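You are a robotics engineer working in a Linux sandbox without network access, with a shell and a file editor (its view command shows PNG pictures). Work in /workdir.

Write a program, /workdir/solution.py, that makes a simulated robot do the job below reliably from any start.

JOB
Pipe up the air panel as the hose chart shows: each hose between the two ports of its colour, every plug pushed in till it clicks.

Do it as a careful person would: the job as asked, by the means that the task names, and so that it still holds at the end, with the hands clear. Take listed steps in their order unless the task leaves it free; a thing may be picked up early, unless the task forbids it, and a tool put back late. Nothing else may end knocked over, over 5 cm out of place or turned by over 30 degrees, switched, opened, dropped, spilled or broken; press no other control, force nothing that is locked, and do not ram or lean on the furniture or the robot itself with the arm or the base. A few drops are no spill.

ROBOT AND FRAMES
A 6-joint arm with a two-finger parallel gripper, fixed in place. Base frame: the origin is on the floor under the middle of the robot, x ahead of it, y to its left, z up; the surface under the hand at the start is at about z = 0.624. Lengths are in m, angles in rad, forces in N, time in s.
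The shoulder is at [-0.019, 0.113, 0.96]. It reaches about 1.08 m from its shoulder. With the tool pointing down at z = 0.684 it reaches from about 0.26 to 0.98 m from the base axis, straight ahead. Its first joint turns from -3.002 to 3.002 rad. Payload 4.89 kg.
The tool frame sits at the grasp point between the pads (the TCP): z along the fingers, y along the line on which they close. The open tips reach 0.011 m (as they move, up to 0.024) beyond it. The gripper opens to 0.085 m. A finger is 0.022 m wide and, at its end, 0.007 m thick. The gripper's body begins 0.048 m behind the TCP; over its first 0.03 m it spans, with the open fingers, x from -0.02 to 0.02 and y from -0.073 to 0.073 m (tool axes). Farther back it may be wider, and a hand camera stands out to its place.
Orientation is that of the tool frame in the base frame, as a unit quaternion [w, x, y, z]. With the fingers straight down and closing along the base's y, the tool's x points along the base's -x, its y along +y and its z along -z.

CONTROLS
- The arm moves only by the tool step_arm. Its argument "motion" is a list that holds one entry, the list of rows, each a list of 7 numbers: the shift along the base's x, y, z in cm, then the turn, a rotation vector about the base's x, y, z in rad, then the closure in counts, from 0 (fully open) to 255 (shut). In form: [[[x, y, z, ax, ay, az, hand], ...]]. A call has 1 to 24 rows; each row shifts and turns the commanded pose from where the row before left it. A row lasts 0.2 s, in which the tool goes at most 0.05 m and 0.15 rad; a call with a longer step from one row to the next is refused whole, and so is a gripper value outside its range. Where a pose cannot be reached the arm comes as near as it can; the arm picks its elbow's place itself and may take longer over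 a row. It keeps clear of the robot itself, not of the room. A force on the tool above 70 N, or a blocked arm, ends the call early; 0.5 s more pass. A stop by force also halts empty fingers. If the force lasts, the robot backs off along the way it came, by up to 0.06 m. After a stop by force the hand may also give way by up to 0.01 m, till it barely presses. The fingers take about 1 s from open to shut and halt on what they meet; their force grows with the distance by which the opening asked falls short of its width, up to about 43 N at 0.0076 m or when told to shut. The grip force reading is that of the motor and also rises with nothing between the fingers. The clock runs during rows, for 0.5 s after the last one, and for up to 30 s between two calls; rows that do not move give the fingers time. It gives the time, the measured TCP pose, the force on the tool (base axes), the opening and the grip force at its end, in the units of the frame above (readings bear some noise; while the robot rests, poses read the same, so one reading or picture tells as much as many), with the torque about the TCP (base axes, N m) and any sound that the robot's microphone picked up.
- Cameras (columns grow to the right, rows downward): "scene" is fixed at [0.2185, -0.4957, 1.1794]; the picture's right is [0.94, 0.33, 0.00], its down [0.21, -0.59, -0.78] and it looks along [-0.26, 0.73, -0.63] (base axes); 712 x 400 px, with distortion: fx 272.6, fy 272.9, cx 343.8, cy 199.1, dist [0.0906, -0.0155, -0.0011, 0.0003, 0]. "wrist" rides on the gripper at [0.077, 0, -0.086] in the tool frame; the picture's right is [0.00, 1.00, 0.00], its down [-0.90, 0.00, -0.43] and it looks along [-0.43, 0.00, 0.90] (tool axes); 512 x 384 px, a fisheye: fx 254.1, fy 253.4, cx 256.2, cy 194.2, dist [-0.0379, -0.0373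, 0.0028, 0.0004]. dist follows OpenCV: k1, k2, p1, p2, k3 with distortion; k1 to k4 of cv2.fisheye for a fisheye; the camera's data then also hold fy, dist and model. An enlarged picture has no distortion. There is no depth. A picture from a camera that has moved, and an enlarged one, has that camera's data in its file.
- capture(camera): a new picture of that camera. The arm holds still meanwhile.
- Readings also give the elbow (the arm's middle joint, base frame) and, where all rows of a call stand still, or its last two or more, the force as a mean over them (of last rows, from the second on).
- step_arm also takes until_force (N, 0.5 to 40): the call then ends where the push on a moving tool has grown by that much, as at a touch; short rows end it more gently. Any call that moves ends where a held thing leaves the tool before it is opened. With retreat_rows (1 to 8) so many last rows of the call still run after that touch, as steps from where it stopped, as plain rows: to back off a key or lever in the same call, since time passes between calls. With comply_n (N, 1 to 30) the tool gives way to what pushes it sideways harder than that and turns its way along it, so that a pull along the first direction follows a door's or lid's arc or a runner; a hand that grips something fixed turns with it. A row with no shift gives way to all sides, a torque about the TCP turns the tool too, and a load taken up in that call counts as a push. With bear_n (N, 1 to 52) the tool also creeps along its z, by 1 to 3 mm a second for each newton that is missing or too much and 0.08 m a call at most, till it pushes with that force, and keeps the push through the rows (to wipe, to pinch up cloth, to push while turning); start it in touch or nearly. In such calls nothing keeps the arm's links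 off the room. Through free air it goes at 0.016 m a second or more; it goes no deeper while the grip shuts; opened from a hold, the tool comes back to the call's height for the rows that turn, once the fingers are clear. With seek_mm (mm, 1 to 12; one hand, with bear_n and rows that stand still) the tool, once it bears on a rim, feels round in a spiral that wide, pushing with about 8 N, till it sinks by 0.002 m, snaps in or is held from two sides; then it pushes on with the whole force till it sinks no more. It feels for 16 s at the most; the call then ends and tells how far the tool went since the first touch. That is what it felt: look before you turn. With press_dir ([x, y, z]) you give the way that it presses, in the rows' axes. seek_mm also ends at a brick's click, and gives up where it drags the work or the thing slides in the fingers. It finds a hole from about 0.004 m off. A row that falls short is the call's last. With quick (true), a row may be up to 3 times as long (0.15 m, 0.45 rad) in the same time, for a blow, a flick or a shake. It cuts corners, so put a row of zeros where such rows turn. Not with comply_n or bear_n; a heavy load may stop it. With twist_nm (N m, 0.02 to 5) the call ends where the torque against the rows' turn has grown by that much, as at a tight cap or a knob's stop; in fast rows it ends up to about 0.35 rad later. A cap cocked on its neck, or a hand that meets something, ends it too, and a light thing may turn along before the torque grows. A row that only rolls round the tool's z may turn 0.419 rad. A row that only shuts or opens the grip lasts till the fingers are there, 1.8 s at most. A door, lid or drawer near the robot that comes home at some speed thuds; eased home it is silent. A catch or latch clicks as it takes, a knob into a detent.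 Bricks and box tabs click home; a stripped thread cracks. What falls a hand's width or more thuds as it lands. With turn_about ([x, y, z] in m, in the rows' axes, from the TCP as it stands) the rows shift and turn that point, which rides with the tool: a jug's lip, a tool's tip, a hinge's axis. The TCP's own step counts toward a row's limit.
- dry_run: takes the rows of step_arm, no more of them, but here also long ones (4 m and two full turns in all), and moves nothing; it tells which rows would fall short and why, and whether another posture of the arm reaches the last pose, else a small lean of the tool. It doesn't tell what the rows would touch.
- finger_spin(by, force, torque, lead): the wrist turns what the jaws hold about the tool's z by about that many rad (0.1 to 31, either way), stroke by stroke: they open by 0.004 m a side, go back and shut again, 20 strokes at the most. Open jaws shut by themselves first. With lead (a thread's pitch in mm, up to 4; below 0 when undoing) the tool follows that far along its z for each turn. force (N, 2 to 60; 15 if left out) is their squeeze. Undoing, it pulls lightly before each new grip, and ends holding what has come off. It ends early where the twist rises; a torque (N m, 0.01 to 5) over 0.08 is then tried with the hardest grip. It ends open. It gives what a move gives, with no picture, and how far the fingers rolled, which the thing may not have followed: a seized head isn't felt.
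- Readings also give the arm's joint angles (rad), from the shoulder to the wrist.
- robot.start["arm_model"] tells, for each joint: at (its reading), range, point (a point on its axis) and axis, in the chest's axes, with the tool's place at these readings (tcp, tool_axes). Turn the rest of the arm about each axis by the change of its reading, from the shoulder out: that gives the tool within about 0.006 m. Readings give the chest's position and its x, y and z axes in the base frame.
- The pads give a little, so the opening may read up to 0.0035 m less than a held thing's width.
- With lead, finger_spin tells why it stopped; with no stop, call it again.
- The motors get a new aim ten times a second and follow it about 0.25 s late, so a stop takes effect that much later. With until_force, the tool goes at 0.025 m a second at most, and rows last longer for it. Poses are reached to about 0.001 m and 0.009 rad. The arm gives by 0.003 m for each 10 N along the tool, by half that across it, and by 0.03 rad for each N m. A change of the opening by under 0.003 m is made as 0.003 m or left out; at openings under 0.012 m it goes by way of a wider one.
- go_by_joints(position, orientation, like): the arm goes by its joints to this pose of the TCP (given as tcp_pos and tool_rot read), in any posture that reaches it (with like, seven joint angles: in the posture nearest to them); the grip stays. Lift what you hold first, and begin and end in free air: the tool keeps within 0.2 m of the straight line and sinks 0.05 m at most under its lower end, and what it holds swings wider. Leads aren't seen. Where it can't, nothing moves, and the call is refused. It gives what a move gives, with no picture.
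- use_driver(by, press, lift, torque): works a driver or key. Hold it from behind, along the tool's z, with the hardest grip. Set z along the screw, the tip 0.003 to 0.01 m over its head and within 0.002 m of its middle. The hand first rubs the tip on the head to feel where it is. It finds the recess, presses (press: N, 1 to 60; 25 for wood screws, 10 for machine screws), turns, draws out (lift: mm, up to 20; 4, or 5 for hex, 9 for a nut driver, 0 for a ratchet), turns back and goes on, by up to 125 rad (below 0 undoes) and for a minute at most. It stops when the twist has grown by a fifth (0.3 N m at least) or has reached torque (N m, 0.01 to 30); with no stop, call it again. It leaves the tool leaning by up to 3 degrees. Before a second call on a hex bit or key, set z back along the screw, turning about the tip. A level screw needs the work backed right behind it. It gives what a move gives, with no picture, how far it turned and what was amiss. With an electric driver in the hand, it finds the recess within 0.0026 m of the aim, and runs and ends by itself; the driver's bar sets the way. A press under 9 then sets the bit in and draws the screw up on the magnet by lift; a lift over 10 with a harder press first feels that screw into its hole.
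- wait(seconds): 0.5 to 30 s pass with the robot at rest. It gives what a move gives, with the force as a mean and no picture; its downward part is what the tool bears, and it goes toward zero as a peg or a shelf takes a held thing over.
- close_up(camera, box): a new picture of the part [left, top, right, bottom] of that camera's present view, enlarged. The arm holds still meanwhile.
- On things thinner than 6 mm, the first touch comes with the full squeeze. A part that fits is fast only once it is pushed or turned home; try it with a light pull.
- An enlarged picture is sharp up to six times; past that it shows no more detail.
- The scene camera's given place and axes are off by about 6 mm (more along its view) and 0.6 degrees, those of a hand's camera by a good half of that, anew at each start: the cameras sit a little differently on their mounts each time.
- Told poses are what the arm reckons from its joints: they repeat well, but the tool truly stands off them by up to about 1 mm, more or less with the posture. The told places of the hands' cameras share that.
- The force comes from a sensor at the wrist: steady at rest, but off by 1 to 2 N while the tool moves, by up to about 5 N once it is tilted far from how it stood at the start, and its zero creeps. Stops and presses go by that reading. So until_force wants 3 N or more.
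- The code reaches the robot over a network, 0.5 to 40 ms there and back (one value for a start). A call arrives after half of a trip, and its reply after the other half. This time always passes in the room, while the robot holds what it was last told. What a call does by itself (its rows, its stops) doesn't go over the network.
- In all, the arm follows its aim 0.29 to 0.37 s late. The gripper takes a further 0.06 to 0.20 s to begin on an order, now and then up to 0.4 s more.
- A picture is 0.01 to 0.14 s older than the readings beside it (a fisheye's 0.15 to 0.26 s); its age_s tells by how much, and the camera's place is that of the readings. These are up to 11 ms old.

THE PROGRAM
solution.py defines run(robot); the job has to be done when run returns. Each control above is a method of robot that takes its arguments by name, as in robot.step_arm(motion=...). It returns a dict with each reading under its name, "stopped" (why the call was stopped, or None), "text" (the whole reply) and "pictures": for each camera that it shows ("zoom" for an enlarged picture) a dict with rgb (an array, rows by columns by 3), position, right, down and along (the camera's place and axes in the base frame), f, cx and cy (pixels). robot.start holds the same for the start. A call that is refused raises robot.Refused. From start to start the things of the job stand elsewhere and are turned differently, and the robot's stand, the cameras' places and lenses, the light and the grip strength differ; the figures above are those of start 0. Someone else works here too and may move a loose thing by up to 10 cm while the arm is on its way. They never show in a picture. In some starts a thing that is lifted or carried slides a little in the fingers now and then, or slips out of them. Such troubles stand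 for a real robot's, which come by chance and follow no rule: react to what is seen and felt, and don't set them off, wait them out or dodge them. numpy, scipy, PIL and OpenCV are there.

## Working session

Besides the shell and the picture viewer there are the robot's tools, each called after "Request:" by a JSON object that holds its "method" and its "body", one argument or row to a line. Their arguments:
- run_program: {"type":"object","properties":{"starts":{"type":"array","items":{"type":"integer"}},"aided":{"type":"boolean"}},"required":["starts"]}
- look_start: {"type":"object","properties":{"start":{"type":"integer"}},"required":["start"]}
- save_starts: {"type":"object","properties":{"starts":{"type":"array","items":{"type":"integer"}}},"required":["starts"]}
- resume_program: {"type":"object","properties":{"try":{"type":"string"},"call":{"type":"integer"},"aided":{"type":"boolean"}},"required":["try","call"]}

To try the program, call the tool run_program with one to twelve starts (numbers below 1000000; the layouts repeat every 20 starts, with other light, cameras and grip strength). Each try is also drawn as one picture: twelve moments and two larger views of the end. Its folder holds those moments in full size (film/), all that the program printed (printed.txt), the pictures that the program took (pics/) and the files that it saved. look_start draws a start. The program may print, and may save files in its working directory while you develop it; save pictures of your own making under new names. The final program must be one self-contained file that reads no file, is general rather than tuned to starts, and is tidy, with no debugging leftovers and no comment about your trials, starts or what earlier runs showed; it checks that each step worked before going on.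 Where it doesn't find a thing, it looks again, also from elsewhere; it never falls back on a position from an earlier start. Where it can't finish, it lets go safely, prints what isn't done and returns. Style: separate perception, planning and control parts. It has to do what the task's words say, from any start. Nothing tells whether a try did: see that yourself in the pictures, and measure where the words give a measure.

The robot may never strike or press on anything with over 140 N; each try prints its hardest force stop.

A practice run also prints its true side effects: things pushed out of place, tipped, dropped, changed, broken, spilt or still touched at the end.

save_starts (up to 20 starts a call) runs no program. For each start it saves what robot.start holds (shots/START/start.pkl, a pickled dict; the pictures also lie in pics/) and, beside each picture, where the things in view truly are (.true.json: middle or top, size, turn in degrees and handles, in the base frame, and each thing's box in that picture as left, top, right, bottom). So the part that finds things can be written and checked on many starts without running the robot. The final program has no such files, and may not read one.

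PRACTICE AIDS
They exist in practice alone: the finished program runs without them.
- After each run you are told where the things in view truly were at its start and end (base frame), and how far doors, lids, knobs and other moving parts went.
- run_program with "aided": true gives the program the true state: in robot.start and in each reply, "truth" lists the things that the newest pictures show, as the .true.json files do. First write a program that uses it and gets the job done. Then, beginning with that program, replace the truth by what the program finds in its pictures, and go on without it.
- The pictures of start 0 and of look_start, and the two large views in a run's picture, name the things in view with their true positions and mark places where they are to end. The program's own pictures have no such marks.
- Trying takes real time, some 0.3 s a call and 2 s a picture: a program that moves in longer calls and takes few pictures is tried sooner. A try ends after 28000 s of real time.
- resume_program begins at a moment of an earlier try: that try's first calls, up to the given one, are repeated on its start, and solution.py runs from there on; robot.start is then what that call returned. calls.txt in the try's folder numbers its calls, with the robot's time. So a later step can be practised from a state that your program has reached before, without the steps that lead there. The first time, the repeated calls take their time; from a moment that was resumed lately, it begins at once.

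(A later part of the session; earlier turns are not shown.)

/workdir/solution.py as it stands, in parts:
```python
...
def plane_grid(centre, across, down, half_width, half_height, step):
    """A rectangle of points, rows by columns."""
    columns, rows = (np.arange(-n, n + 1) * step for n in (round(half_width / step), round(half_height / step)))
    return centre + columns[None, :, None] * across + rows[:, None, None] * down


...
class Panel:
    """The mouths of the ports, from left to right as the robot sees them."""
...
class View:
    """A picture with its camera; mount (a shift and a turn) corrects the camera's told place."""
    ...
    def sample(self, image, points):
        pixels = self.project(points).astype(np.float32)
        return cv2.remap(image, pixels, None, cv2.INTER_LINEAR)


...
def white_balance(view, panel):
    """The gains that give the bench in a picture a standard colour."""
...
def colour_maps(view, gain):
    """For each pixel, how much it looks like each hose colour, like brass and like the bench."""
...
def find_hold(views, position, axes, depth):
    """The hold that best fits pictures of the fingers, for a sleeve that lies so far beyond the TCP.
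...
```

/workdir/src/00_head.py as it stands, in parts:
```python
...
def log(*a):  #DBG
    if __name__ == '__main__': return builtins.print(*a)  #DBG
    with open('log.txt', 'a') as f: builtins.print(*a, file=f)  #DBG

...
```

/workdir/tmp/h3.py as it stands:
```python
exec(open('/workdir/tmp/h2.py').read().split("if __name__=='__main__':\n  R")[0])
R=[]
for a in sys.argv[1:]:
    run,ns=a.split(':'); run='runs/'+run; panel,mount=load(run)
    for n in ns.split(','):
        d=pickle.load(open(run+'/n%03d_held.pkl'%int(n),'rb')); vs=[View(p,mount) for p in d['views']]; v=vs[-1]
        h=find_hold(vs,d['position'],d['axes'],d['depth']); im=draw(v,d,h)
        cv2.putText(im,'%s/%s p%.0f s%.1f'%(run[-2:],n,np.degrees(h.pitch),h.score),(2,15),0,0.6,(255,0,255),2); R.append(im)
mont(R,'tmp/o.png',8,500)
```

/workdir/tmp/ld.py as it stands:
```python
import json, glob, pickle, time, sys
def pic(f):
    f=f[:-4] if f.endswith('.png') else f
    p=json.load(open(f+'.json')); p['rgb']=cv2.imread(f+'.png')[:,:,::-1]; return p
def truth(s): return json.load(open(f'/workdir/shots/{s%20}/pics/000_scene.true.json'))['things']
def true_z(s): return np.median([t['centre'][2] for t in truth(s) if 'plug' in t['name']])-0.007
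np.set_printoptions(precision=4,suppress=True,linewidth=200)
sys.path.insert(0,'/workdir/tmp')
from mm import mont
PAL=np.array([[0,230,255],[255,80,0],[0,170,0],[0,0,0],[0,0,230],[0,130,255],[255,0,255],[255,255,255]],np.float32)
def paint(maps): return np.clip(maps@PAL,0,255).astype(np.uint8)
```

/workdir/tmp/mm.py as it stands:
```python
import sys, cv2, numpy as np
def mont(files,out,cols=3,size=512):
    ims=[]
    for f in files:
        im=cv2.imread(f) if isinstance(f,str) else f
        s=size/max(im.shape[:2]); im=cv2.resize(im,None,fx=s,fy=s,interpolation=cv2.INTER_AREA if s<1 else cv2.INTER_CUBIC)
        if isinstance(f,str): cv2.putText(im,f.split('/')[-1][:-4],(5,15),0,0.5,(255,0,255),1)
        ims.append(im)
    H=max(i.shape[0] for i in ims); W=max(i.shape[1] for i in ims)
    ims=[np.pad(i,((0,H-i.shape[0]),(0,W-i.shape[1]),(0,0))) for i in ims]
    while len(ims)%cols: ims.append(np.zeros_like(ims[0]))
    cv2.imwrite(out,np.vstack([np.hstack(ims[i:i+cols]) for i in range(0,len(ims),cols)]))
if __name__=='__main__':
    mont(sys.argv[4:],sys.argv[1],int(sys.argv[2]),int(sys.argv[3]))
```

```bash
cd /workdir && cat src/00_head.py src/20_plugs.py
```

```text
"""Pipes up the air panel as its hose chart shows.

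The hand's camera finds the ports and reads the chart. Then, round by round, the robot surveys the bench, chooses a
plug, takes it by its sleeve and pushes it into its port till it clicks. Hoses that are in the way are laid aside first.
Lengths are in m, angles in rad and forces in N.
"""
from contextlib import suppress
from dataclasses import dataclass, replace
from functools import lru_cache

import cv2
import numpy as np
from scipy import ndimage
from scipy.optimize import least_squares, minimize
from scipy.spatial import KDTree
from scipy.spatial.transform import Rotation

import builtins, pickle  #DBG
def log(*a):  #DBG
    if __name__ == '__main__': return builtins.print(*a)  #DBG
    with open('log.txt', 'a') as f: builtins.print(*a, file=f)  #DBG

# ---------------------------------------------------------------------------------------------------------------------
# Dimensions and geometry
# ---------------------------------------------------------------------------------------------------------------------

UP = np.array([0.0, 0.0, 1.0])
NOMINAL_BENCH_Z = 0.624

PORT_OFFSETS = np.array([-0.29, -0.25, -0.21, -0.14, -0.07, -0.03, 0.04, 0.08, 0.12, 0.16, 0.23, 0.29])
PORT_HEIGHT = 0.045
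BORE_RADIUS = 0.0041
FITTING_DEPTH = 0.012

COLOURS = ("yellow", "blue", "green", "black", "red", "orange")
HOSE_RADIUS = 0.003
HOSE_HALF_LENGTH = 0.24
SLEEVE_RADIUS = 0.007
SLEEVE_HALF = 0.013
PLUG_TIP = 0.026
PLUG_TAIL = -0.019

FINGER_HALF_WIDTH = 0.011
FINGER_THICKNESS = 0.007
FINGER_REACH = 0.024
KNUCKLE_HALF_WIDTH = 0.018
KNUCKLE_THICKNESS = 0.025
FULL_OPENING = 0.0855
CAMERA_IN_TOOL = np.array([0.077, 0.0, -0.086])
HAND_LENGTH = 0.24  # from the wrist to the TCP
FIRST_JOINT = np.array([0.06, 0.0])
UPRIGHT_REACH = 0.92  # from the first joint's axis, with the fingers straight down


def unit(v):
    return v / np.linalg.norm(v, axis=-1, keepdims=True)


def heading(yaw):
    return np.array([np.cos(yaw), np.sin(yaw), 0.0])


def yaw_of(v):
    return float(np.arctan2(v[1], v[0]))


def wrap(angle):
    return (angle + np.pi) % (2 * np.pi) - np.pi


def ramp(value, zero, one):
    """Goes from 0 where the value is zero to 1 where it is one, and no further."""
    return np.clip((value - zero) / (one - zero), 0, 1)


def count_near(point, places):
    return sum(np.linalg.norm((point - place)[:2]) < 0.015 for place in places)


def plane_grid(centre, across, down, half_width, half_height, step):
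    """A rectangle of points, rows by columns."""
    columns, rows = (np.arange(-n, n + 1) * step for n in (round(half_width / step), round(half_height / step)))
    return centre + columns[None, :, None] * across + rows[:, None, None] * down


def facing(yaw, lean=0.0):
    """Tool axes with the fingers down and the camera looking toward yaw; lean tips the fingers that way."""
    return Rotation.from_euler("ZY", [yaw, -lean]).as_matrix() @ np.diag([-1.0, 1.0, -1.0])


@dataclass
class Panel:
    """The mouths of the ports, from left to right as the robot sees them."""
    ports: np.ndarray

    def __post_init__(self):
        self.middle = (self.ports[0] + self.ports[-1]) / 2
        self.right = unit((PORT_OFFSETS - PORT_OFFSETS.mean()) @ self.ports * [1, 1, 0])
        self.inward = np.cross(UP, self.right)
        self.yaw = yaw_of(self.inward)
        self.bench_z = self.ports[:, 2].mean() - PORT_HEIGHT

    def at(self, side, front, height):
        """The point so far right of the row's middle, in front of the ports and above the bench."""
        side, front, height = (np.asarray(v, float)[..., None] for v in (side, front, height))
        return self.middle * [1, 1, 0] + side * self.right - front * self.inward + (self.bench_z + height) * UP

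    def place_of(self, point):
        """A point's side, front and height."""
        offset = point - self.middle
        return offset @ self.right, -offset @ self.inward, point[..., 2] - self.bench_z


# ---------------------------------------------------------------------------------------------------------------------
# Perception: the panel and its chart
# ---------------------------------------------------------------------------------------------------------------------

class View:
    """A picture with its camera; mount (a shift and a turn) corrects the camera's told place."""

    def __init__(self, picture, mount=np.zeros(6)):
        self.picture = picture
        self.rgb = np.ascontiguousarray(picture["rgb"])
        told = Rotation.from_matrix(np.array([picture[k] for k in ("right", "down", "along")], float).T)
        self.position = np.asarray(picture["position"], float) + told.apply(mount[:3])
        self.axes = (told * Rotation.from_rotvec(mount[3:])).as_matrix()
        self.focal = np.array([picture["f"], picture.get("fy", picture["f"])], float)
        self.centre = np.array([picture["cx"], picture["cy"]], float)
        self.fisheye = np.asarray(picture["dist"], float) if picture.get("model") == "fisheye" else None

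    def project(self, points):
        local = (np.asarray(points) - self.position) @ self.axes
        if self.fisheye is None:
            return local[..., :2] / np.maximum(local[..., 2:], 1e-3) * self.focal + self.centre
        off_axis = np.linalg.norm(local[..., :2], axis=-1, keepdims=True) + 1e-9
        angle = np.minimum(np.arctan2(off_axis, local[..., 2:]), 1.4)
        radius = angle * np.polyval([*self.fisheye[::-1], 1.0], angle ** 2)
        return local[..., :2] / off_axis * radius * self.focal + self.centre

    def rays(self, pixels):
        flat = (np.asarray(pixels, float) - self.centre) / self.focal
        if self.fisheye is not None:
            flat = cv2.fisheye.undistortPoints(flat.reshape(-1, 1, 2), np.eye(3), self.fisheye).reshape(flat.shape)
        return unit(np.concatenate([flat, np.ones_like(flat[..., :1])], axis=-1) @ self.axes.T)

    def shows(self, points, margin=8):
        pixels = self.project(points)
        return ((pixels > margin) & (pixels < np.array(self.rgb.shape[1::-1]) - 1 - margin)).all(axis=-1)

    def sample(self, image, points):
        pixels = self.project(points).astype(np.float32)
        return cv2.remap(image, pixels, None, cv2.INTER_LINEAR)


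def peaks(score, spacing, least):
    """The rows and columns of a map's local maxima, the highest first."""
    rows, columns = np.nonzero((score == ndimage.maximum_filter(score, spacing)) & (score > least))
    order = np.argsort(-score[rows, columns])
    return rows[order], columns[order]


def hose_spots(view):
    """Points where something thin lies on the wooden bench."""
    x, y = np.meshgrid(*[np.arange(-0.7, 0.7, 0.003)] * 2)
    grid = np.dstack([x + view.position[0], y + view.position[1], np.full_like(x, NOMINAL_BENCH_Z)])
    top = view.sample(view.rgb, grid)
    ground = cv2.medianBlur(top, 15).astype(np.float32) + 1
    r, g, b = np.moveaxis(ground, 2, 0)
    wood = (r > 65) & (g < 1.06 * r) & (g > 0.6 * r) & (b < 0.45 * (r + g)) & (b > 0.34 * r)
    wood = ndimage.binary_erosion(wood, iterations=7)
    return grid[wood & (np.abs(top / ground - 1).max(axis=2) > 0.4)]


# ---------------------------------------------------------------------------------------------------------------------
# Perception: hoses and plugs
# ---------------------------------------------------------------------------------------------------------------------

BLACK, BRASS, WOOD = COLOURS.index("black"), len(COLOURS), len(COLOURS) + 1


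def white_balance(view, panel):
    """The gains that give the bench in a picture a standard colour."""
    bench = plane_grid(panel.at(0, 0.17, 0), panel.right, panel.inward, 0.46, 0.17, 0.004)
    samples = view.sample(view.rgb, bench)[view.shows(bench)]
    if len(samples) < 30:
        samples = view.rgb.reshape(-1, 3)
    samples = samples[samples[:, 0] >= 0.6 * np.percentile(samples[:, 0], 85)]
    return np.array([1.0, 0.8, 0.65]) / np.maximum(np.median(samples, axis=0), 1)


def colour_maps(view, gain):
    """For each pixel, how much it looks like each hose colour, like brass and like the bench."""
    rgb = cv2.GaussianBlur((view.rgb * gain).astype(np.float32), (0, 0), 0.7)
    hue, saturation, value = np.moveaxis(cv2.cvtColor(rgb, cv2.COLOR_RGB2HSV), 2, 0)
    hue = (hue + 60) % 360 - 60
    vivid = ramp(saturation, 0.50, 0.64)
    yellow = vivid * ramp(hue, 33, 38) * ramp(hue, 80, 65) * ramp(value + (hue - 40) / 50, 0.55, 0.75)
    blue = ramp(saturation, 0.15, 0.35) * ramp(np.abs(hue - 225), 50, 35) * ramp(saturation * value, 0.08, 0.16)
    green = ramp(saturation, 0.15, 0.30) * ramp(np.abs(hue - 125), 60, 45) * ramp(saturation * value, 0.05, 0.11)
    dark = ramp(value + 2.5 * value * saturation, 0.72, 0.50)
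    gloss = cv2.morphologyEx(dark, cv2.MORPH_CLOSE, np.ones((9, 9))) * ramp(saturation, 0.25, 0.15)
    black = np.maximum(dark, gloss) * (1 - np.maximum(blue, green))
    red = ramp(saturation, 0.36, 0.52) * ramp(hue, 17, 13) * ramp(hue, -40, -25) * (1 - black)
    orange = vivid * ramp(hue, 13, 17) * ramp(hue, 33, 29) * ramp(value, 0.45, 0.65)
    dull = ramp(saturation, 0.36, 0.48) * ramp(hue, 27, 32) * np.maximum(ramp(value, 0.9, 0.75), vivid)
    shining = ramp(saturation, 0.30, 0.38) * ramp(hue, 30, 33)
    brass = np.maximum(dull, shining) * ramp(hue, 65, 50) * (1 - yellow) * (1 - black)
    things = [yellow, blue, green, black, red, orange, brass]
    return np.dstack(things + [np.clip(1 - sum(things), 0, 1)])


@dataclass
class Plug:
    """The middle of a plug's sleeve and the way its stem points."""
    colour: int
    centre: np.ndarray
    axis: np.ndarray
    score: float = 0.0

    @property
    def across(self):
        return unit(np.cross(UP, self.axis))

    @property
    def weighed_down(self):
        """Whether the stem is tipped up, as when the hose's other leg lies across this one and would stay on it."""
        return self.axis[2] > 0.035


def plug_pattern():
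    """Rows of (along, across, kind of evidence, weight) that draw a plug as seen from its side."""
    parts = []
    for kind, weight, boxes in (
            (0, 1.00, [(-12.5, 12.5, -6.5, 6.5)]),
            (0, 0.20, [(-27.5, -19.5, -2.0, 2.0)]),
            (1, 0.50, [(13.5, 25.5, -3.0, 3.0)]),
            (1, 0.25, [(-18.5, -13.5, -4.0, 4.0)]),
            (2, 0.70, [(-15.5, 15.5, 7.5, 9.5), (-15.5, 15.5, -9.5, -7.5), (13.5, 16.5, -6.5, 6.5)]),
            (3, 0.20, [(26.5, 29.5, -3.0, 3.0), (15.5, 25.5, 4.0, 5.0), (15.5, 25.5, -5.0, -4.0)])):
        points = np.array([(along, across) for a, b, c, d in boxes
                           for along in np.arange(a, b + 0.1) for across in np.arange(c, d + 0.1)]) / 1000
        parts.append(np.column_stack([points, np.full(len(points), kind), np.full(len(points), weight / len(points))]))
    return np.vstack(parts)


PLUG_PATTERN = plug_pattern()


def plug_evidence(maps, colour):
    """Four maps: for the sleeve, for the brass parts, for what is beside the sleeve and beside the stem."""
    own, brass, wood = maps[..., colour], maps[..., BRASS], maps[..., WOOD]
    return np.stack([own - wood - 0.5 * brass, brass - wood - 0.7 * own, -own, -brass - own])


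def find_plugs(grid, maps, colour):
    """Likely plugs of a colour in a flat map of the bench, the likeliest first."""
    step = np.linalg.norm(grid[0, 1] - grid[0, 0])
    column_way, row_way = unit(grid[0, 1] - grid[0, 0]), unit(grid[1, 0] - grid[0, 0])
    own, wood = (cv2.GaussianBlur(maps[..., layer], (0, 0), 0.004 / step) for layer in (colour, WOOD))
    brass_near = cv2.dilate(maps[..., BRASS], np.ones((int(0.05 / step),) * 2)) > 0.4
    rows, columns = np.nonzero((own > 0.25) & (wood < 0.4) & brass_near)
    along, across, kind, weight = PLUG_PATTERN.T
    pad = int(0.035 / step)
    evidence = np.pad(plug_evidence(maps, colour), ((0, 0), (pad, pad), (pad, pad)))
    starts = np.ravel_multi_index((0, rows, columns), evidence.shape)
    best, best_angle = np.zeros(grid.shape[:2]), np.zeros(grid.shape[:2])
    for angle in np.radians(np.arange(0, 360, 6)):
        offsets = np.rint((along + 1j * across) * np.exp(1j * angle) / step + pad * (1 + 1j))
        cells = np.ravel_multi_index(np.array([kind, offsets.imag, offsets.real]).astype(int), evidence.shape)
        cells, which = np.unique(cells, return_inverse=True)
        score = evidence.take(starts[:, None] + cells) @ np.bincount(which, weight).astype(np.float32)
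        better = score > best[rows, columns]
        best[rows[better], columns[better]] = score[better]
        best_angle[rows[better], columns[better]] = angle
    ways = np.cos(best_angle)[..., None] * column_way + np.sin(best_angle)[..., None] * row_way
    likeliest = list(zip(*peaks(best, 2 * int(0.008 / step) + 1, 0.3)))[:4]
    return [Plug(colour, grid[cell], ways[cell], best[cell]) for cell in likeliest]


def bench_map(views, maps, panel):
    """A flat map of the bench in front of the panel, each spot taken from the view most nearly above it."""
    grid = plane_grid(panel.at(0, 0.17, SLEEVE_RADIUS), panel.right, -panel.inward, 0.56, 0.19, 0.0015)
    blend = np.zeros(grid.shape[:2] + (WOOD + 1,), np.float32)
    nearest = np.full(grid.shape[:2], np.inf)
    for view, layers in zip(views, maps):
        distance = np.where(view.shows(grid, 1), np.linalg.norm(grid - view.position, axis=2), np.inf)
        better = distance < nearest
        blend[better] = view.sample(layers, grid)[better]
        nearest[better] = distance[better]
    return grid, blend


def plug_match(plug, views, evidences):
    """How well a plug in this pose agrees with the pictures."""
    along, across, kind, weight = PLUG_PATTERN.T
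    total = 0.0
    for view, evidence in zip(views, evidences):
        side = unit(np.cross(plug.axis, view.position - plug.centre))
        points = plug.centre + np.outer(along, plug.axis) + np.outer(across, side)
        total += view.sample(evidence, points[None])[0, np.arange(len(points)), kind.astype(int)] @ weight
    return total / len(views)


def refine_plug(plug, views, maps):
    """A plug's pose in space, from close views."""
    evidences = [cv2.GaussianBlur(np.dstack(plug_evidence(layers, plug.colour)), (0, 0), 1.0) for layers in maps]

    def posed(values):
        axis = heading(yaw_of(plug.axis) + 0.05 * values[3]) + np.tan(0.05 * values[4]) * UP
        return Plug(plug.colour, plug.centre + values[:3] / 1000, unit(axis))

    def mismatch(values):
        return -plug_match(posed(values), views, evidences)

    sight = np.mean([view.position for view in views], axis=0) - plug.centre
    start = min((np.array([*(sight / sight[2] * rise), 0, 0]) for rise in range(0, 48, 4)), key=mismatch)
    simplex = start + np.vstack([np.zeros(5), 2 * np.eye(5)])
    fit = minimize(mismatch, start, method="Nelder-Mead", options=dict(initial_simplex=simplex, xatol=0.03, fatol=1e-4))
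    return replace(posed(fit.x), score=-fit.fun)


def locate_plug(expected, views, maps, panel):
    """The plug near an expected one as close views show it, or None."""
    found = []
    for height in (SLEEVE_RADIUS, 0.022, 0.037):
        centre = np.array([*expected.centre[:2], panel.bench_z + height])
        grid = plane_grid(centre, panel.right, -panel.inward, 0.06, 0.06, 0.0015)
        blend = np.mean([view.sample(layers, grid) for view, layers in zip(views, maps)], axis=0)
        found += [plug for plug in find_plugs(grid, blend, expected.colour)
                  if np.linalg.norm(plug.centre - centre) < 0.03]
    if not found:
        return None
    likeliest = max(found, key=lambda plug: plug.score - 25 * np.linalg.norm((plug.centre - expected.centre)[:2]))
    plug = refine_plug(likeliest, views, maps)
    resting = panel.bench_z + SLEEVE_RADIUS + SLEEVE_HALF * max(abs(plug.axis[2]) - 0.03, 0)
    return replace(plug, centre=np.array([*plug.centre[:2], resting])) if plug.centre[2] < resting + 0.002 else plug


def solid_points(centre, views, maps, panel):
    """The hoses and plugs round a place, as points at their middle height, and the colour of each point."""
    layer = plane_grid(np.array([*centre[:2], panel.bench_z]), panel.right, -panel.inward, 0.085, 0.085, 0.001)
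    grid = np.array([layer + height * UP for height in np.arange(-0.012, 0.07, 0.003)])
    flat = grid.reshape(-1, *layer.shape[1:])
    seen = [view.sample(layers, flat)[..., :WOOD] for view, layers in zip(views, maps)]
    agreed = np.min(seen, axis=0).reshape(*grid.shape[:3], WOOD)
    solid = agreed.sum(axis=3)
    bulk = ndimage.gaussian_filter1d(solid, 2.0, axis=0, mode="constant")
    middle = (bulk == ndimage.maximum_filter1d(bulk, 7, axis=0)) & (solid > 0.4) & (panel.place_of(grid)[1] > 0)
    return grid[middle], agreed[middle].argmax(axis=1)


@dataclass
class Hose:
    """A hose as the bench map shows it: its loose plugs, its course (side, front) and the hoses that lie over it."""
    colour: int
    plugs: list
    course: np.ndarray
    beneath: set


def find_hoses(grid, maps, panel, seated):
    """All hoses on the bench; seated gives the colour of the plug in each filled port."""
    places = np.dstack(panel.place_of(grid)[:2])
    floor = cv2.morphologyEx((maps[..., WOOD] < 0.8).astype(np.uint8), cv2.MORPH_OPEN, np.ones((25, 25)))
    maps = maps * (cv2.dilate(floor, np.ones((7, 7))) == 0)[..., None]
    pieces = []
    for colour in range(len(COLOURS)):
        own = (maps[..., colour] > 0.5) & (places[..., 1] > 0.005)
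        labels = ndimage.label(ndimage.binary_opening(own, np.ones((2, 2))), np.ones((3, 3)))[0]
        pieces.append(labels * (np.bincount(labels.ravel()) >= 50)[labels])
    surroundings = [cv2.dilate((labels > 0).astype(np.uint8), np.ones((9, 9))) > 0 for labels in pieces]
    hoses = []
    for colour, labels in enumerate(pieces):
        filled = [port for port in seated if seated[port] == colour]
        plugs = [plug for plug in (find_plugs(grid, maps, colour) if len(filled) < 2 else [])
                 if panel.place_of(plug.centre)[1] > 0
                 and all(np.linalg.norm((plug.centre - panel.ports[port])[:2]) > 0.02 for port in filled)]
        cut_by = {other for other, near in enumerate(surroundings) if len(np.unique(labels[near & (labels > 0)])) > 1}
        stubs = [(PORT_OFFSETS[port], front) for port in filled for front in np.arange(0, 0.06, 0.004)]
        course = np.vstack([places[::2, ::2][labels[::2, ::2] > 0], *stubs])
        hoses.append(Hose(colour, plugs[:2 - len(filled)], course, cut_by - {colour}))
    return hoses
```

```bash
cd /workdir && cat src/40_plan.py src/50_arm.py
```

```text
# ---------------------------------------------------------------------------------------------------------------------
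# Planning: grasps
# ---------------------------------------------------------------------------------------------------------------------

TIP_CLEARANCE = 0.001
GRIP_DEPTH = FINGER_REACH + TIP_CLEARANCE - SLEEVE_RADIUS
GRIP_BEHIND = 0.002
FAIR_COST = 20


@dataclass
class Grasp:
    """How the open fingers reach a round thing, and how much is in their way.

    They come down off to one side by sideways + swerve, slide in by swerve just above it, and then sink round it.
    """
    point: np.ndarray
    axis: np.ndarray
    radius: float
    opening: float
    sideways: float
    swerve: float
    cost: float


def fixed_points(panel, seated):
    """The outline, seen from above, of the ports and the plugs in them."""
    places = [(side, 0.0) for side in np.arange(-0.32, 0.321, 0.004)]
    places += [(PORT_OFFSETS[port] + side, front) for port in seated
               for side in (-SLEEVE_RADIUS, SLEEVE_RADIUS) for front in np.arange(0, 0.033, 0.004)]
    return panel.at(*np.transpose(places), PORT_HEIGHT)


def fit_fingers(point, axis, radius, obstacles, fixed):
    """The best way to straddle a round thing among loose obstacles and fixed ones."""
    way = unit(axis * [1, 1, 0])
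    frame = np.array([way, np.cross(UP, way), UP])
    along, across, above = frame @ (obstacles - point).T
    near = (np.abs(along) < FINGER_HALF_WIDTH + 0.001) & (above > -0.013)
    low, raised = across[near & (above <= radius + 0.005)], across[near & (above > radius + 0.005)]
    gaps, chosen, cost = np.arange(0.0015, 0.0061, 0.0005), [], 0.0
    for side in (1, -1):
        outside = side * low[side * low >= 0] - (radius + gaps[:, None] + FINGER_THICKNESS)
        costs = (ramp(outside, 0.002, -0.003) ** 2).sum(axis=1) + ((0.006 - gaps) / 0.002) ** 2
        chosen.append(gaps[costs.argmin()])
        cost += costs.min()
    opening, sideways = 2 * radius + sum(chosen), (chosen[0] - chosen[1]) / 2
    swerves = np.arange(-16, 17) * 0.002
    outside = np.abs(raised - sideways - swerves[:, None]) - opening / 2 - FINGER_THICKNESS
    costs = (ramp(outside, 0.003, -0.003) ** 2).sum(axis=1) + 500 * np.abs(swerves)
    along, across, _ = frame @ (fixed - point).T
    across = across[np.abs(along) < KNUCKLE_HALF_WIDTH] - sideways
    costs[(np.abs(across - swerves[:, None]) < opening / 2 + 2 * FINGER_THICKNESS + 0.002).any(axis=1)] = np.inf
    if (np.abs(across) < opening / 2 + KNUCKLE_THICKNESS).any():
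        cost = np.inf
    return Grasp(point, axis, radius, opening, sideways, swerves[costs.argmin()], cost + costs.min())


def others_than(point, axis, radius, colour, points, colours):
    """The points that belong neither to a straight round thing nor to its shadow."""
    offsets = points - point
    across = offsets @ unit(np.cross(UP, axis))
    shadow = (colours == BLACK) & (offsets[:, 2] < 0.001)
    within = (np.abs(across) < radius + 0.003) & (offsets[:, 2] < 0.012)
    return points[~((np.isin(colours, (colour, BRASS)) | shadow) & within)]


def sleeve_grasps(plug, points, colours, fixed):
    """Grasps along a plug's sleeve, cheapest just behind its middle."""
    obstacles = others_than(plug.centre, plug.axis, SLEEVE_RADIUS, plug.colour, points, colours)
    doubt = 60 * ramp(plug.score, 0.6, 0.3)
    for behind in GRIP_BEHIND + np.arange(-0.002, 0.0061, 0.002):
        grasp = fit_fingers(plug.centre - behind * plug.axis, plug.axis, SLEEVE_RADIUS, obstacles, fixed)
        yield replace(grasp, cost=grasp.cost + doubt + abs(behind - GRIP_BEHIND) * 1000)


def hose_grasps(plug, points, colours, fixed):
    """Grasps on straight pieces of hose near a plug, cheapest right behind it."""
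    own = points[colours == plug.colour]
    for seed in own[::12]:
        piece = own[np.linalg.norm(own - seed, axis=1) < 0.013]
        point = piece.mean(axis=0)
        ahead = (plug.centre - point) * [1, 1, 0]
        if len(piece) < 60 or np.linalg.norm(ahead) < FINGER_HALF_WIDTH - PLUG_TAIL + 0.002:
            continue
        variances, directions = np.linalg.eigh(np.cov(piece[:, :2].T))
        if variances[0] > 0.0024 ** 2:
            continue
        axis = np.append(directions[:, 1], 0) * np.copysign(1, directions[:, 1] @ ahead[:2])
        obstacles = others_than(point, axis, HOSE_RADIUS, plug.colour, points, colours)
        grasp = fit_fingers(point, axis, HOSE_RADIUS, obstacles, fixed)
        astray = np.linalg.norm(unit(ahead) - (axis + plug.axis) / 2) + 0.3 * np.linalg.norm(axis - plug.axis)
        astray += abs(point[2] - plug.centre[2]) / np.linalg.norm(ahead)
        yield replace(grasp, cost=grasp.cost + FAIR_COST + 100 * np.linalg.norm(ahead) + 60 * astray * (plug.score > 0))


def choose_grasp(plug, points, colours, panel, seated, misses):
    """The best grasp on a plug or the hose behind it, away from places where a grasp has failed, or None."""
    def cost(grasp):
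        return grasp.cost + 40 * count_near(grasp.point, misses)

    def at_seated_end(grasp):
        side, front, height = panel.place_of(grasp.point)
        return height > 0.025 and any(np.hypot(side - PORT_OFFSETS[port], front) < 0.15
                                      for port, colour in seated.items() if colour == plug.colour)

    fixed = fixed_points(panel, seated)
    grasps = [grasp for grasp in hose_grasps(plug, points, colours, fixed) if not at_seated_end(grasp)]
    if plug.score > 0:
        grasps += sleeve_grasps(plug, points, colours, fixed)
    return min((grasp for grasp in grasps if grasp.cost < np.inf), key=cost, default=None)


def is_better_later(plug, grasp, waits):
    """Whether to leave a loose hose's plug for now, when it has been left so many times before."""
    return (plug.weighed_down and waits < 3) or (grasp.cost > FAIR_COST and waits < 1)


def lean_to_reach(point):
    """How far the fingers must lean outward to reach a point with ease; below 0 where there is reach to spare."""
    return (np.linalg.norm(point[..., :2] - FIRST_JOINT, axis=-1) + 0.02 - UPRIGHT_REACH) / HAND_LENGTH


def grasp_lean(grasp, goal):
    """The lean at which to take a plug so that the arm reaches both it and, holding it level, its goal."""
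    return np.clip(max(lean_to_reach(grasp.point), lean_to_reach(goal) + np.arcsin(grasp.axis[2])), 0, 0.3)


def pose_at_face(panel, port, hold):
    """The TCP's position and the tool's axes that hold a plug level with its tip at a port's mouth."""
    axes = facing(panel.yaw, -hold.pitch)
    return panel.ports[port] - axes @ hold.tip, axes


# ---------------------------------------------------------------------------------------------------------------------
# Planning: the order of moves
# ---------------------------------------------------------------------------------------------------------------------

# How far apart a hose's plugs come to rest when it is lowered by one of them to the bench or to a port.
PARKED_SPREAD = 0.11
PLUGGED_SPREAD = 0.14

LAY_FRONT = 0.10
PARKING_SIDE = 0.37
LANES = np.arange(-0.44, 0.441, 0.005)


@dataclass
class Move:
    """Take a plug to a port or, with no port, lay it down at a side; the hose's other plug is to land at landing."""
    plug: Plug
    port: int
    side: float
    landing: float


def loop_between(left, right, front):
    """The course (side, front) of a hose whose two ends lie at these places."""
    half = (right - left) / 2
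    angle = np.linspace(0, np.pi, 120)
    depth = np.sqrt(HOSE_HALF_LENGTH ** 2 - half ** 2)
    return np.column_stack([left + half * (1 - np.cos(angle)), front + depth * np.sin(angle)])


def landing_room(course, way):
    """For each lane, the room that a course leaves to a hanging plug that touches down and slides out to there."""
    slide = np.linspace(0, 1, 12)[:, None]
    track = np.dstack(np.broadcast_arrays(LANES + way * (0.08 * slide - 0.07), 0.19 - 0.11 * slide))
    return (course.query(track)[0] + 0.025 * ramp(slide, 0.7, 0)).min(axis=0)


def left_and_right(hose, panel):
    """A hose's plugs by the leg of its loop that they end (0 left, 1 right), even if the legs cross."""
    if not hose.plugs:
        return {}
    left = sum(plug.across for plug in hose.plugs)
    legs = [(plug.centre - 0.18 * plug.axis) @ left for plug in hose.plugs]
    if len(legs) == 1 and len(hose.course):
        legs.append(panel.at(*hose.course.mean(axis=0), 0) @ left)
    return {int(leg < np.mean(legs)): plug for leg, plug in zip(legs, hose.plugs)}


def clearing_move(plug, hoses, panel, ports, anchor, tried):
    """The move that lays a plug where there is most room, away from lanes already tried.

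    anchor is the one of the hose's ports that holds it, if one does; the hose then lies best toward the other.
    """
    others = KDTree(np.vstack([hose.course for hose in hoses if hose.colour != plug.colour]))
    room = others.query(np.dstack(np.meshgrid(LANES, LAY_FRONT + np.arange(-0.02, 0.07, 0.01))))[0].min(axis=0)
    worth = np.minimum(room, 0.07) - 0.01 * np.abs(LANES - panel.place_of(plug.centre)[0])
    worth -= 0.05 * ramp(lean_to_reach(panel.at(LANES, LAY_FRONT, 0)), 0.05, 0.25)
    worth -= sum(0.025 * ramp(np.abs(LANES - lane), 0.06, 0.02) for lane in tried)
    if anchor is not None:
        span = np.abs(LANES - PORT_OFFSETS[anchor])
        worth -= 0.015 * ramp(span, 0.16, 0.22) + (span < 0.09) + (span > 0.22)
        worth -= 0.03 * (np.abs(LANES - PORT_OFFSETS[ports].mean()) > span)
        return Move(plug, None, LANES[worth.argmax()], None)
    options = []
    ends = [end for end, other in left_and_right(hoses[plug.colour], panel).items() if other is plug]
    for way in (1 - 2 * end for end in ends or (0, 1)):
        landings = LANES + way * PARKED_SPREAD
        total = worth + 0.3 * np.interp(landings, LANES, np.minimum(landing_room(others, way), 0.06), -1, -1)
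        options.append((total.max(), LANES[total.argmax()], landings[total.argmax()]))
    return Move(plug, None, *max(options)[1:])


class Sequencer:
    """Finds the order of moves that best keeps loose plugs in the open and takes upper hoses first.

    In a state each hose is AS_SEEN, PLUGGED or parked at one end of the bench (-1 or 1).
    """
    AS_SEEN, PLUGGED = 0, 2

    def __init__(self, hoses, chart, panel, setbacks, parked):
        self.hoses, self.chart, self.setbacks, self.parked = hoses, chart, setbacks, parked
        self.plugs = [left_and_right(hose, panel) for hose in hoses]
        self.bays = {bay for bay in (-1, 1) if lean_to_reach(panel.at(bay * LANES[-1], LAY_FRONT, 0)) < 0.2}
        self.courses, self.ends = {}, {}
        for colour, hose in enumerate(hoses):
            self.courses[colour, self.AS_SEEN] = KDTree(hose.course)
            self.ends[colour, self.AS_SEEN] = [panel.place_of(plug.centre)[:2] for plug in self.plugs[colour].values()]
            self.courses[colour, self.PLUGGED] = KDTree(loop_between(*PORT_OFFSETS[chart[colour]], 0))
            for bay in self.bays:
                sides = bay * PARKING_SIDE + np.array([-0.5, 0.5]) * PARKED_SPREAD
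                self.courses[colour, bay] = KDTree(loop_between(*sides, LAY_FRONT - PLUG_TIP))
                self.ends[colour, bay] = [(side, LAY_FRONT) for side in sides]
        self.landing_room = {(key, way): landing_room(course, way)
                             for key, course in self.courses.items() for way in (-1, 1)}
        self.best = lru_cache(None)(self._best)
        self.hindrance = lru_cache(None)(self._hindrance)

    def _hindrance(self, hose, other):
        """For each plug of a hose, how much another hose stands in the way of lifting by it."""
        if other[1] == self.AS_SEEN:
            covered = hose[1] == self.AS_SEEN and other[0] in self.hoses[hose[0]].beneath
        else:
            covered = self.courses[hose].count_neighbors(self.courses[other], 0.005) > 0
        loose = other[1] != self.PLUGGED and bool(self.plugs[other[0]])
        room = self.courses[other].query(self.ends[hose])[0]
        return covered * (3.0 if loose else 1.0) + 4 * ramp(room, 0.024 if other[1] == hose[1] else 0.04, 0.012)

    def _options(self, state, colour):
        """Each way to move a hose as (cost, its new status, which plug, port, side, landing)."""
        others = [other for other in enumerate(state) if other[0] != colour]
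        as_seen = state[colour] == self.AS_SEEN
        lifting = sum(self.hindrance((colour, state[colour]), other) for other in others)
        for end, cost in zip(self.plugs[colour] if as_seen else (0, 1), lifting):
            way = 1 - 2 * end
            crowding = 6 * ramp(np.min([self.landing_room[other, way] for other in others], axis=0), 0.06, 0.0) ** 2
            if as_seen:
                cost += self.setbacks(self.plugs[colour][end])
                for bay in self.bays - set(state) if colour not in self.parked else ():
                    side, landing = bay * PARKING_SIDE + way * np.array([-0.5, 0.5]) * PARKED_SPREAD
                    yield cost + 1.8 + 0.5 * np.interp(landing, LANES, crowding), bay, end, None, side, landing
            port = self.chart[colour][end]
            stretch = way * (LANES - PORT_OFFSETS[port]) - PLUGGED_SPREAD
            costs = np.where((stretch > -0.001) & (stretch < 0.10), crowding + 6 * stretch, np.inf)
            yield cost + costs.min(), self.PLUGGED, end, port, PORT_OFFSETS[port], LANES[costs.argmin()]

    def _best(self, state):
        """The least cost of finishing from a state, and the first move."""
        plans = []
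        for colour, status in enumerate(state):
            if status != self.PLUGGED and self.plugs[colour]:
                for cost, after, *move in self._options(state, colour):
                    later = self.best(state[:colour] + (after,) + state[colour + 1:])[0]
                    plans.append((cost + (0.9 if after == self.PLUGGED else 1.0) * later, colour, move))
        return min(plans, key=lambda plan: plan[0], default=(0.0, None, None))

    def first_move(self):
        cost, colour, (end, *where) = self.best((self.AS_SEEN,) * len(self.hoses))
        state, text = [0] * 6, ''  #DBG
        while self.best(tuple(state))[1] is not None:  #DBG
            c, k, (e, port, side, landing) = self.best(tuple(state)); state[k] = int(np.sign(side)) if port is None else 2  #DBG
            text += ' %s%s>%s(%.2f,%.1f)' % (COLOURS[k], 'LR'[e], 'park' if port is None else port, landing, c - (1 if port is None else 0.9) * self.best(tuple(state))[0])  #DBG
        log('   plan %.1f' % cost, text, {COLOURS[h.colour]: [COLOURS[o] for o in h.beneath] for h in self.hoses if h.beneath and h.plugs})  #DBG
        return Move(self.plugs[colour][end], *where)


def choose_move(hoses, chart, seated, panel, setbacks, parked):
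    """The next move, or None if nothing of the open hoses is in sight.

    A hose that is begun is finished first. One that shows no plug worth another go is shifted by some other part.
    """
    hoses = [replace(hose, plugs=[plug for plug in hose.plugs if setbacks(plug) < 14]) for hose in hoses]
    unfinished = [hose for hose in hoses if not all(port in seated for port in chart[hose.colour])]
    begun = [hose for hose in unfinished if hose.colour in seated.values()]
    fresh = [hose for hose in unfinished if hose.plugs and hose.colour not in seated.values()]
    second = min((plug for hose in begun for plug in hose.plugs), key=setbacks, default=None)
    if second:
        port, = (port for port in chart[second.colour] if port not in seated)
        return Move(second, port, PORT_OFFSETS[port], None)
    if fresh:
        free = [replace(hose, plugs=[]) if hose.colour in seated.values() else hose for hose in hoses]
        return Sequencer(free, chart, panel, setbacks, parked).first_move()
    handles = [open_spot(hose, hoses, panel, setbacks) for hose in unfinished if len(hose.course)]
    return Move(min(handles, key=setbacks), None, 0.0, None) if handles else None


def open_spot(hose, hoses, panel, setbacks):
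    """A place to take a hose by while no loose plug of it shows."""
    others = KDTree(np.vstack([other.course for other in hoses if other.colour != hose.colour]))
    places = hose.course[::4]
    spots = [Plug(hose.colour, panel.at(*place, HOSE_RADIUS), panel.inward) for place in places]
    worth = np.minimum(others.query(places)[0], 0.04) + 0.2 * np.minimum(places[:, 1], 0.3)
    return spots[np.argmax(worth - [0.01 * setbacks(spot) for spot in spots])]


# ---------------------------------------------------------------------------------------------------------------------
# Control: the arm
# ---------------------------------------------------------------------------------------------------------------------

ROWS_PER_CALL = 24
TURN_PER_ROW = 0.13
SHUT = 255.0


def pose_of(reading):
    """The TCP's position and the tool's axes."""
    return np.array(reading["tcp_pos"], float), Rotation.from_quat(np.roll(reading["tool_rot"], -1)).as_matrix()


class Arm:
    """Moves the tool along straight lines and takes pictures with the hand's camera.

    Each move tells whether it ran to its end; clicked is set when a click is heard.
    """

    def __init__(self, robot):
        self.robot = robot
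        self.reading = robot.start
        self.closure = 0.0
        self.first_width = self.width
        self.mount = np.zeros(6)
        self.clicked = False

    @property
    def position(self):
        return pose_of(self.reading)[0]

    @property
    def axes(self):
        return pose_of(self.reading)[1]

    @property
    def force(self):
        return np.array(self.reading.get("mean force", self.reading["ft_force"]), float)

    @property
    def width(self):
        return self.reading["width"]

    @property
    def slipping(self):
        """Whether the fingers have closed further since they took hold."""
        return self.width < self.first_width - 0.0009

    def _run(self, rows, **options):
        for first in range(0, len(rows), ROWS_PER_CALL):
            self.reading = self.robot.step_arm(motion=[rows[first:first + ROWS_PER_CALL]], **options)
            self.clicked |= any(word in str(self.reading.get("heard")) for word in ("snap", "click"))
            if self.reading.get("heard"): log('      heard', self.reading['heard'], self.reading['clock'])  #DBG
            if self.reading["stopped"]:
                log('      stop', self.reading['stopped'][:70], self.reading['clock'], self.force, 'z %.3f' % self.position[2])  #DBG
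                return False
        return True

    def _still(self, count):
        return [[0.0] * 6 + [self.closure]] * count

    def shift(self, shift, turn=np.zeros(3), pace=0.04, settle=2, **options):
        """Moves the aim by so much, at most by pace in a row, and then rests for so many rows."""
        count = int(np.ceil(max(np.linalg.norm(shift) / pace, np.linalg.norm(turn) / TURN_PER_ROW, 1)))
        row = [*map(float, shift * 100 / count), *map(float, turn / count), self.closure]
        return self._run([row] * count + self._still(settle), **options)

    def move(self, position, axes=None, **options):
        turn = np.zeros(3) if axes is None else Rotation.from_matrix(axes @ self.axes.T).as_rotvec()
        return self.shift(position - self.position, turn, **options)

    def move_upright(self, position, yaw, lean=0.0, **options):
        """Moves with the fingers down, turning the way round that keeps the wrist within its range."""
        roll = self.reading["joint angles"][-1]
        turn = roll - wrap(roll - yaw + yaw_of(-self.axes[:, 0]))
        if abs(turn) > 2 and not self.shift((position - self.position) / 2, turn / 2 * UP, **options):
            return False
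        return self.move(position, facing(yaw, lean), **options)

    def set_opening(self, width):
        self.closure = float(np.clip(SHUT * (1 - width / FULL_OPENING), 0, SHUT))
        self._run(self._still(1))
        self.first_width = self.width

    def place_camera(self, position, axes):
        return self.move(position - axes @ CAMERA_IN_TOOL, axes)

    def first_view(self):
        return View(self.robot.start["pictures"]["wrist"], self.mount)

    def wide_view(self):
        return View(self.robot.capture(camera="wrist")["pictures"]["wrist"], self.mount)

    def close_view(self, box):
        return View(self.robot.close_up(camera="wrist", box=[int(v) for v in box])["pictures"]["zoom"], self.mount)

    def aimed_view(self, point, size):
        """A close view of so many pixels round a point."""
        lens, (position, axes) = self.first_view(), pose_of(self.robot.start)
        pixel = lens.project(position + axes @ self.axes.T @ (point - self.position))
        corner = np.clip(pixel - size / 2, 0, np.array(lens.rgb.shape[1::-1]) - size)
        return self.close_view([*corner, *(corner + size)])
```

```bash
cd /workdir && nproc && cat > tmp/stem.py <<'EOF'
import sys,re,os
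exec(open('/workdir/solution.py').read()); exec(open('/workdir/tmp/ld.py').read())
from multiprocessing import Pool
def load(run):
    cal=pickle.load(open(sorted(glob.glob(run+'/n*_cal.pkl'))[-1],'rb'))
    return Panel(cal['ports']),cal['mount']
def work(run):
    out=[]
    try: panel,mount=load(run)
    except Exception as e: return out
    gain=None
    for f in sorted(glob.glob(run+'/n*_*.pkl')):
        if f.endswith('look.pkl'): last=f; gain=None
        if not f.endswith('held.pkl'): continue
        try:
            if gain is None: gain=white_balance(View(pickle.load(open(last,'rb'))['views'][-1],mount),panel)
            d=pickle.load(open(f,'rb')); vs=[View(p,mount) for p in d['views']]
            h=find_hold(vs,d['position'],d['axes'],d['depth'])
        except Exception as e: continue
        top=h.tip+0.0033*np.cross(h.axis,[0,1,0])-0.0065*h.axis
        patch=plane_grid(top,np.array([0,1.,0]),h.axis,0.009,0.008,0.0005)
        s=vs[-1].sample(colour_maps(vs[-1],gain),d['position']+patch@d['axes'].T)
        out.append((f,d['colour'],h.usable,s,h.tip,h.pitch))
    return out
if __name__=='__main__':
    runs=[r for r in sorted(glob.glob('runs/0*')) if int(r[5:8])>=10]
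    with Pool(4) as p: R=sum(p.map(work,runs,1),[])
    pickle.dump(R,open('tmp/stem.pkl','wb')); print(len(R))
EOF
time OMP_NUM_THREADS=1 python3 tmp/stem.py
```

```text
2
1016
real	6m21.921s
user	12m11.317s
sys	0m14.238s
```

```bash
cd /workdir && cat > tmp/stem2.py <<'EOF'
import pickle,numpy as np,re
R=pickle.load(open('tmp/stem.pkl','rb'))
C=("yellow", "blue", "green", "black", "red", "orange")
rows=[]
for f,c,ok,s,tip,pitch in R:
    if not ok: continue
    # rows: along (-8..8 mm, from sleeve to tip), columns: across (-9..9)
    core=s[7:26,15:22]
    m=core.mean(axis=(0,1))
    run=f.rsplit('/',1)[0]; n=int(f.rsplit('/',1)[1][1:4])
    blk=re.split(r'\n   held |\nsurvey',open(run+'/log.txt').read().split('   held %d '%n)[1])[0]
    o=m[:6].copy(); o[c]=0
    rows.append((o.max(),C[o.argmax()],C[c],run[5:],n,m[6],m[c],'snap' in blk,'REGRIP' in blk))
rows.sort(reverse=True)
for r in rows[:45]: print('%.2f %s on %s %s:%d brass %.2f own %.2f snap %d regrip %d'%r)
print()
for r in rows:
    if r[-1]: print('%.2f %s on %s %s:%d brass %.2f own %.2f snap %d regrip %d'%r)
for k in C: print(k,[round(r[0],2) for r in rows if r[1]==k][:12])
EOF
python3 tmp/stem2.py
```

```text
0.72 black on yellow 016_start35:51 brass 0.20 own 0.00 snap 0 regrip 1
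0.71 yellow on black 018_start76:40 brass 0.29 own 0.01 snap 1 regrip 0
0.68 yellow on orange 016_start28:22 brass 0.27 own 0.05 snap 0 regrip 0
0.68 yellow on orange 019_start84:38 brass 0.30 own 0.03 snap 1 regrip 0
0.67 black on yellow 016_start35:30 brass 0.25 own 0.00 snap 0 regrip 1
0.65 black on yellow 016_start35:25 brass 0.27 own 0.00 snap 0 regrip 1
0.65 black on orange 016_start34:55 brass 0.15 own 0.00 snap 0 regrip 1
0.64 black on yellow 016_start37:36 brass 0.21 own 0.00 snap 0 regrip 0
0.59 yellow on black 019_start84:32 brass 0.41 own 0.00 snap 1 regrip 0
0.58 green on blue 017_start42:18 brass 0.05 own 0.01 snap 1 regrip 0
0.57 green on blue 017_start42:17 brass 0.00 own 0.08 snap 0 regrip 1
0.54 yellow on red 016_start28:38 brass 0.42 own 0.00 snap 0 regrip 0
0.53 black on yellow 016_start26:34 brass 0.35 own 0.00 snap 0 regrip 0
0.53 blue on yellow 029_start1046:29 brass 0.17 own 0.01 snap 0 regrip 0
0.53 black on yellow 016_start37:45 brass 0.30 own 0.00 snap 0 regrip 0
0.51 black on blue 029_start102:25 brass 0.21 own 0.00 snap 0 regrip 0
0.50 green on blue 020_start62:17 brass 0.00 own 0.12 snap 0 regrip 1
0.50 black on blue 029_start102:17 brass 0.14 own 0.03 snap 0 regrip 1
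0.50 black on blue 029_start102:20 brass 0.22 own 0.00 snap 0 regrip 0
0.49 yellow on orange 013_start11:60 brass 0.49 own 0.02 snap 0 regrip 0
0.49 yellow on black 016_start28:30 brass 0.49 own 0.03 snap 0 regrip 0
0.49 yellow on black 018_start70:39 brass 0.49 own 0.02 snap 1 regrip 0
0.48 black on blue 029_start102:22 brass 0.20 own 0.00 snap 0 regrip 0
0.46 yellow on green 013_start11:26 brass 0.51 own 0.01 snap 0 regrip 0
0.46 yellow on red 018_start76:14 brass 0.48 own 0.02 snap 1 regrip 0
0.46 black on blue 029_start102:19 brass 0.25 own 0.00 snap 0 regrip 0
0.46 black on blue 029_start102:24 brass 0.23 own 0.00 snap 0 regrip 0
0.45 black on blue 029_start102:21 brass 0.25 own 0.00 snap 0 regrip 0
0.45 black on blue 029_start102:18 brass 0.20 own 0.00 snap 0 regrip 1
0.44 black on yellow 013_start7:38 brass 0.18 own 0.00 snap 0 regrip 0
0.44 green on blue 020_start62:18 brass 0.03 own 0.09 snap 1 regrip 1
0.43 black on blue 020_start72:47 brass 0.57 own 0.00 snap 1 regrip 0
0.42 black on blue 029_start102:23 brass 0.27 own 0.00 snap 0 regrip 0
0.41 yellow on black 013_start11:4 brass 0.59 own 0.00 snap 0 regrip 0
0.41 yellow on red 013_start11:18 brass 0.56 own 0.00 snap 0 regrip 0
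0.41 yellow on red 013_start11:14 brass 0.54 own 0.01 snap 0 regrip 0
0.40 yellow on black 016_start26:38 brass 0.59 own 0.01 snap 0 regrip 0
0.39 yellow on blue 013_start11:54 brass 0.54 own 0.03 snap 0 regrip 0
0.39 yellow on black 020_start62:21 brass 0.55 own 0.06 snap 1 regrip 0
0.39 yellow on green 016_start28:52 brass 0.61 own 0.00 snap 0 regrip 0
0.38 yellow on red 018_start65:30 brass 0.56 own 0.01 snap 1 regrip 0
0.37 yellow on green 018_start76:23 brass 0.55 own 0.05 snap 1 regrip 0
0.35 yellow on black 018_start60:34 brass 0.64 own 0.01 snap 1 regrip 0
0.35 yellow on red 019_start84:9 brass 0.60 own 0.00 snap 1 regrip 0
0.35 yellow on green 018_start76:20 brass 0.58 own 0.05 snap 1 regrip 0

0.72 black on yellow 016_start35:51 brass 0.20 own 0.00 snap 0 regrip 1
0.67 black on yellow 016_start35:30 brass 0.25 own 0.00 snap 0 regrip 1
0.65 black on yellow 016_start35:25 brass 0.27 own 0.00 snap 0 regrip 1
0.65 black on orange 016_start34:55 brass 0.15 own 0.00 snap 0 regrip 1
0.57 green on blue 017_start42:17 brass 0.00 own 0.08 snap 0 regrip 1
0.50 green on blue 020_start62:17 brass 0.00 own 0.12 snap 0 regrip 1
0.50 black on blue 029_start102:17 brass 0.14 own 0.03 snap 0 regrip 1
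0.45 black on blue 029_start102:18 brass 0.20 own 0.00 snap 0 regrip 1
0.44 green on blue 020_start62:18 brass 0.03 own 0.09 snap 1 regrip 1
0.04 black on yellow 016_start37:39 brass 0.85 own 0.01 snap 0 regrip 1
0.00 orange on black 017_start52:11 brass 0.69 own 0.30 snap 1 regrip 1
0.00 yellow on yellow 016_start35:45 brass 1.00 own 0.00 snap 0 regrip 1
yellow [np.float32(0.71), np.float32(0.68), np.float32(0.68), np.float32(0.59), np.float32(0.54), np.float32(0.49), np.float32(0.49), np.float32(0.49), np.float32(0.46), np.float32(0.46), np.float32(0.41), np.float32(0.41)]
blue [np.float32(0.53)]
green [np.float32(0.58), np.float32(0.57), np.float32(0.5), np.float32(0.44)]
black [np.float32(0.72), np.float32(0.67), np.float32(0.65), np.float32(0.65), np.float32(0.64), np.float32(0.53), np.float32(0.53), np.float32(0.51), np.float32(0.5), np.float32(0.5), np.float32(0.48), np.float32(0.46)]
red [np.float32(0.01), np.float32(0.0), np.float32(0.0), np.float32(0.0), np.float32(0.0), np.float32(0.0), np.float32(0.0), np.float32(0.0)]
orange [np.float32(0.05), np.float32(0.04), np.float32(0.02), np.float32(0.02), np.float32(0.02), np.float32(0.01), np.float32(0.01), np.float32(0.01), np.float32(0.01), np.float32(0.01), np.float32(0.01), np.float32(0.01)]
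```

```bash
cd /workdir && python3 tmp/h3.py 016_start35:51,30,25 016_start34:55 016_start37:36,45 017_start42:17,18 016_start26:34 029_start1046:29 020_start62:17,18 013_start7:38 020_start72:47 018_start76:40 016_start28:22
```

```text
(no output)
```

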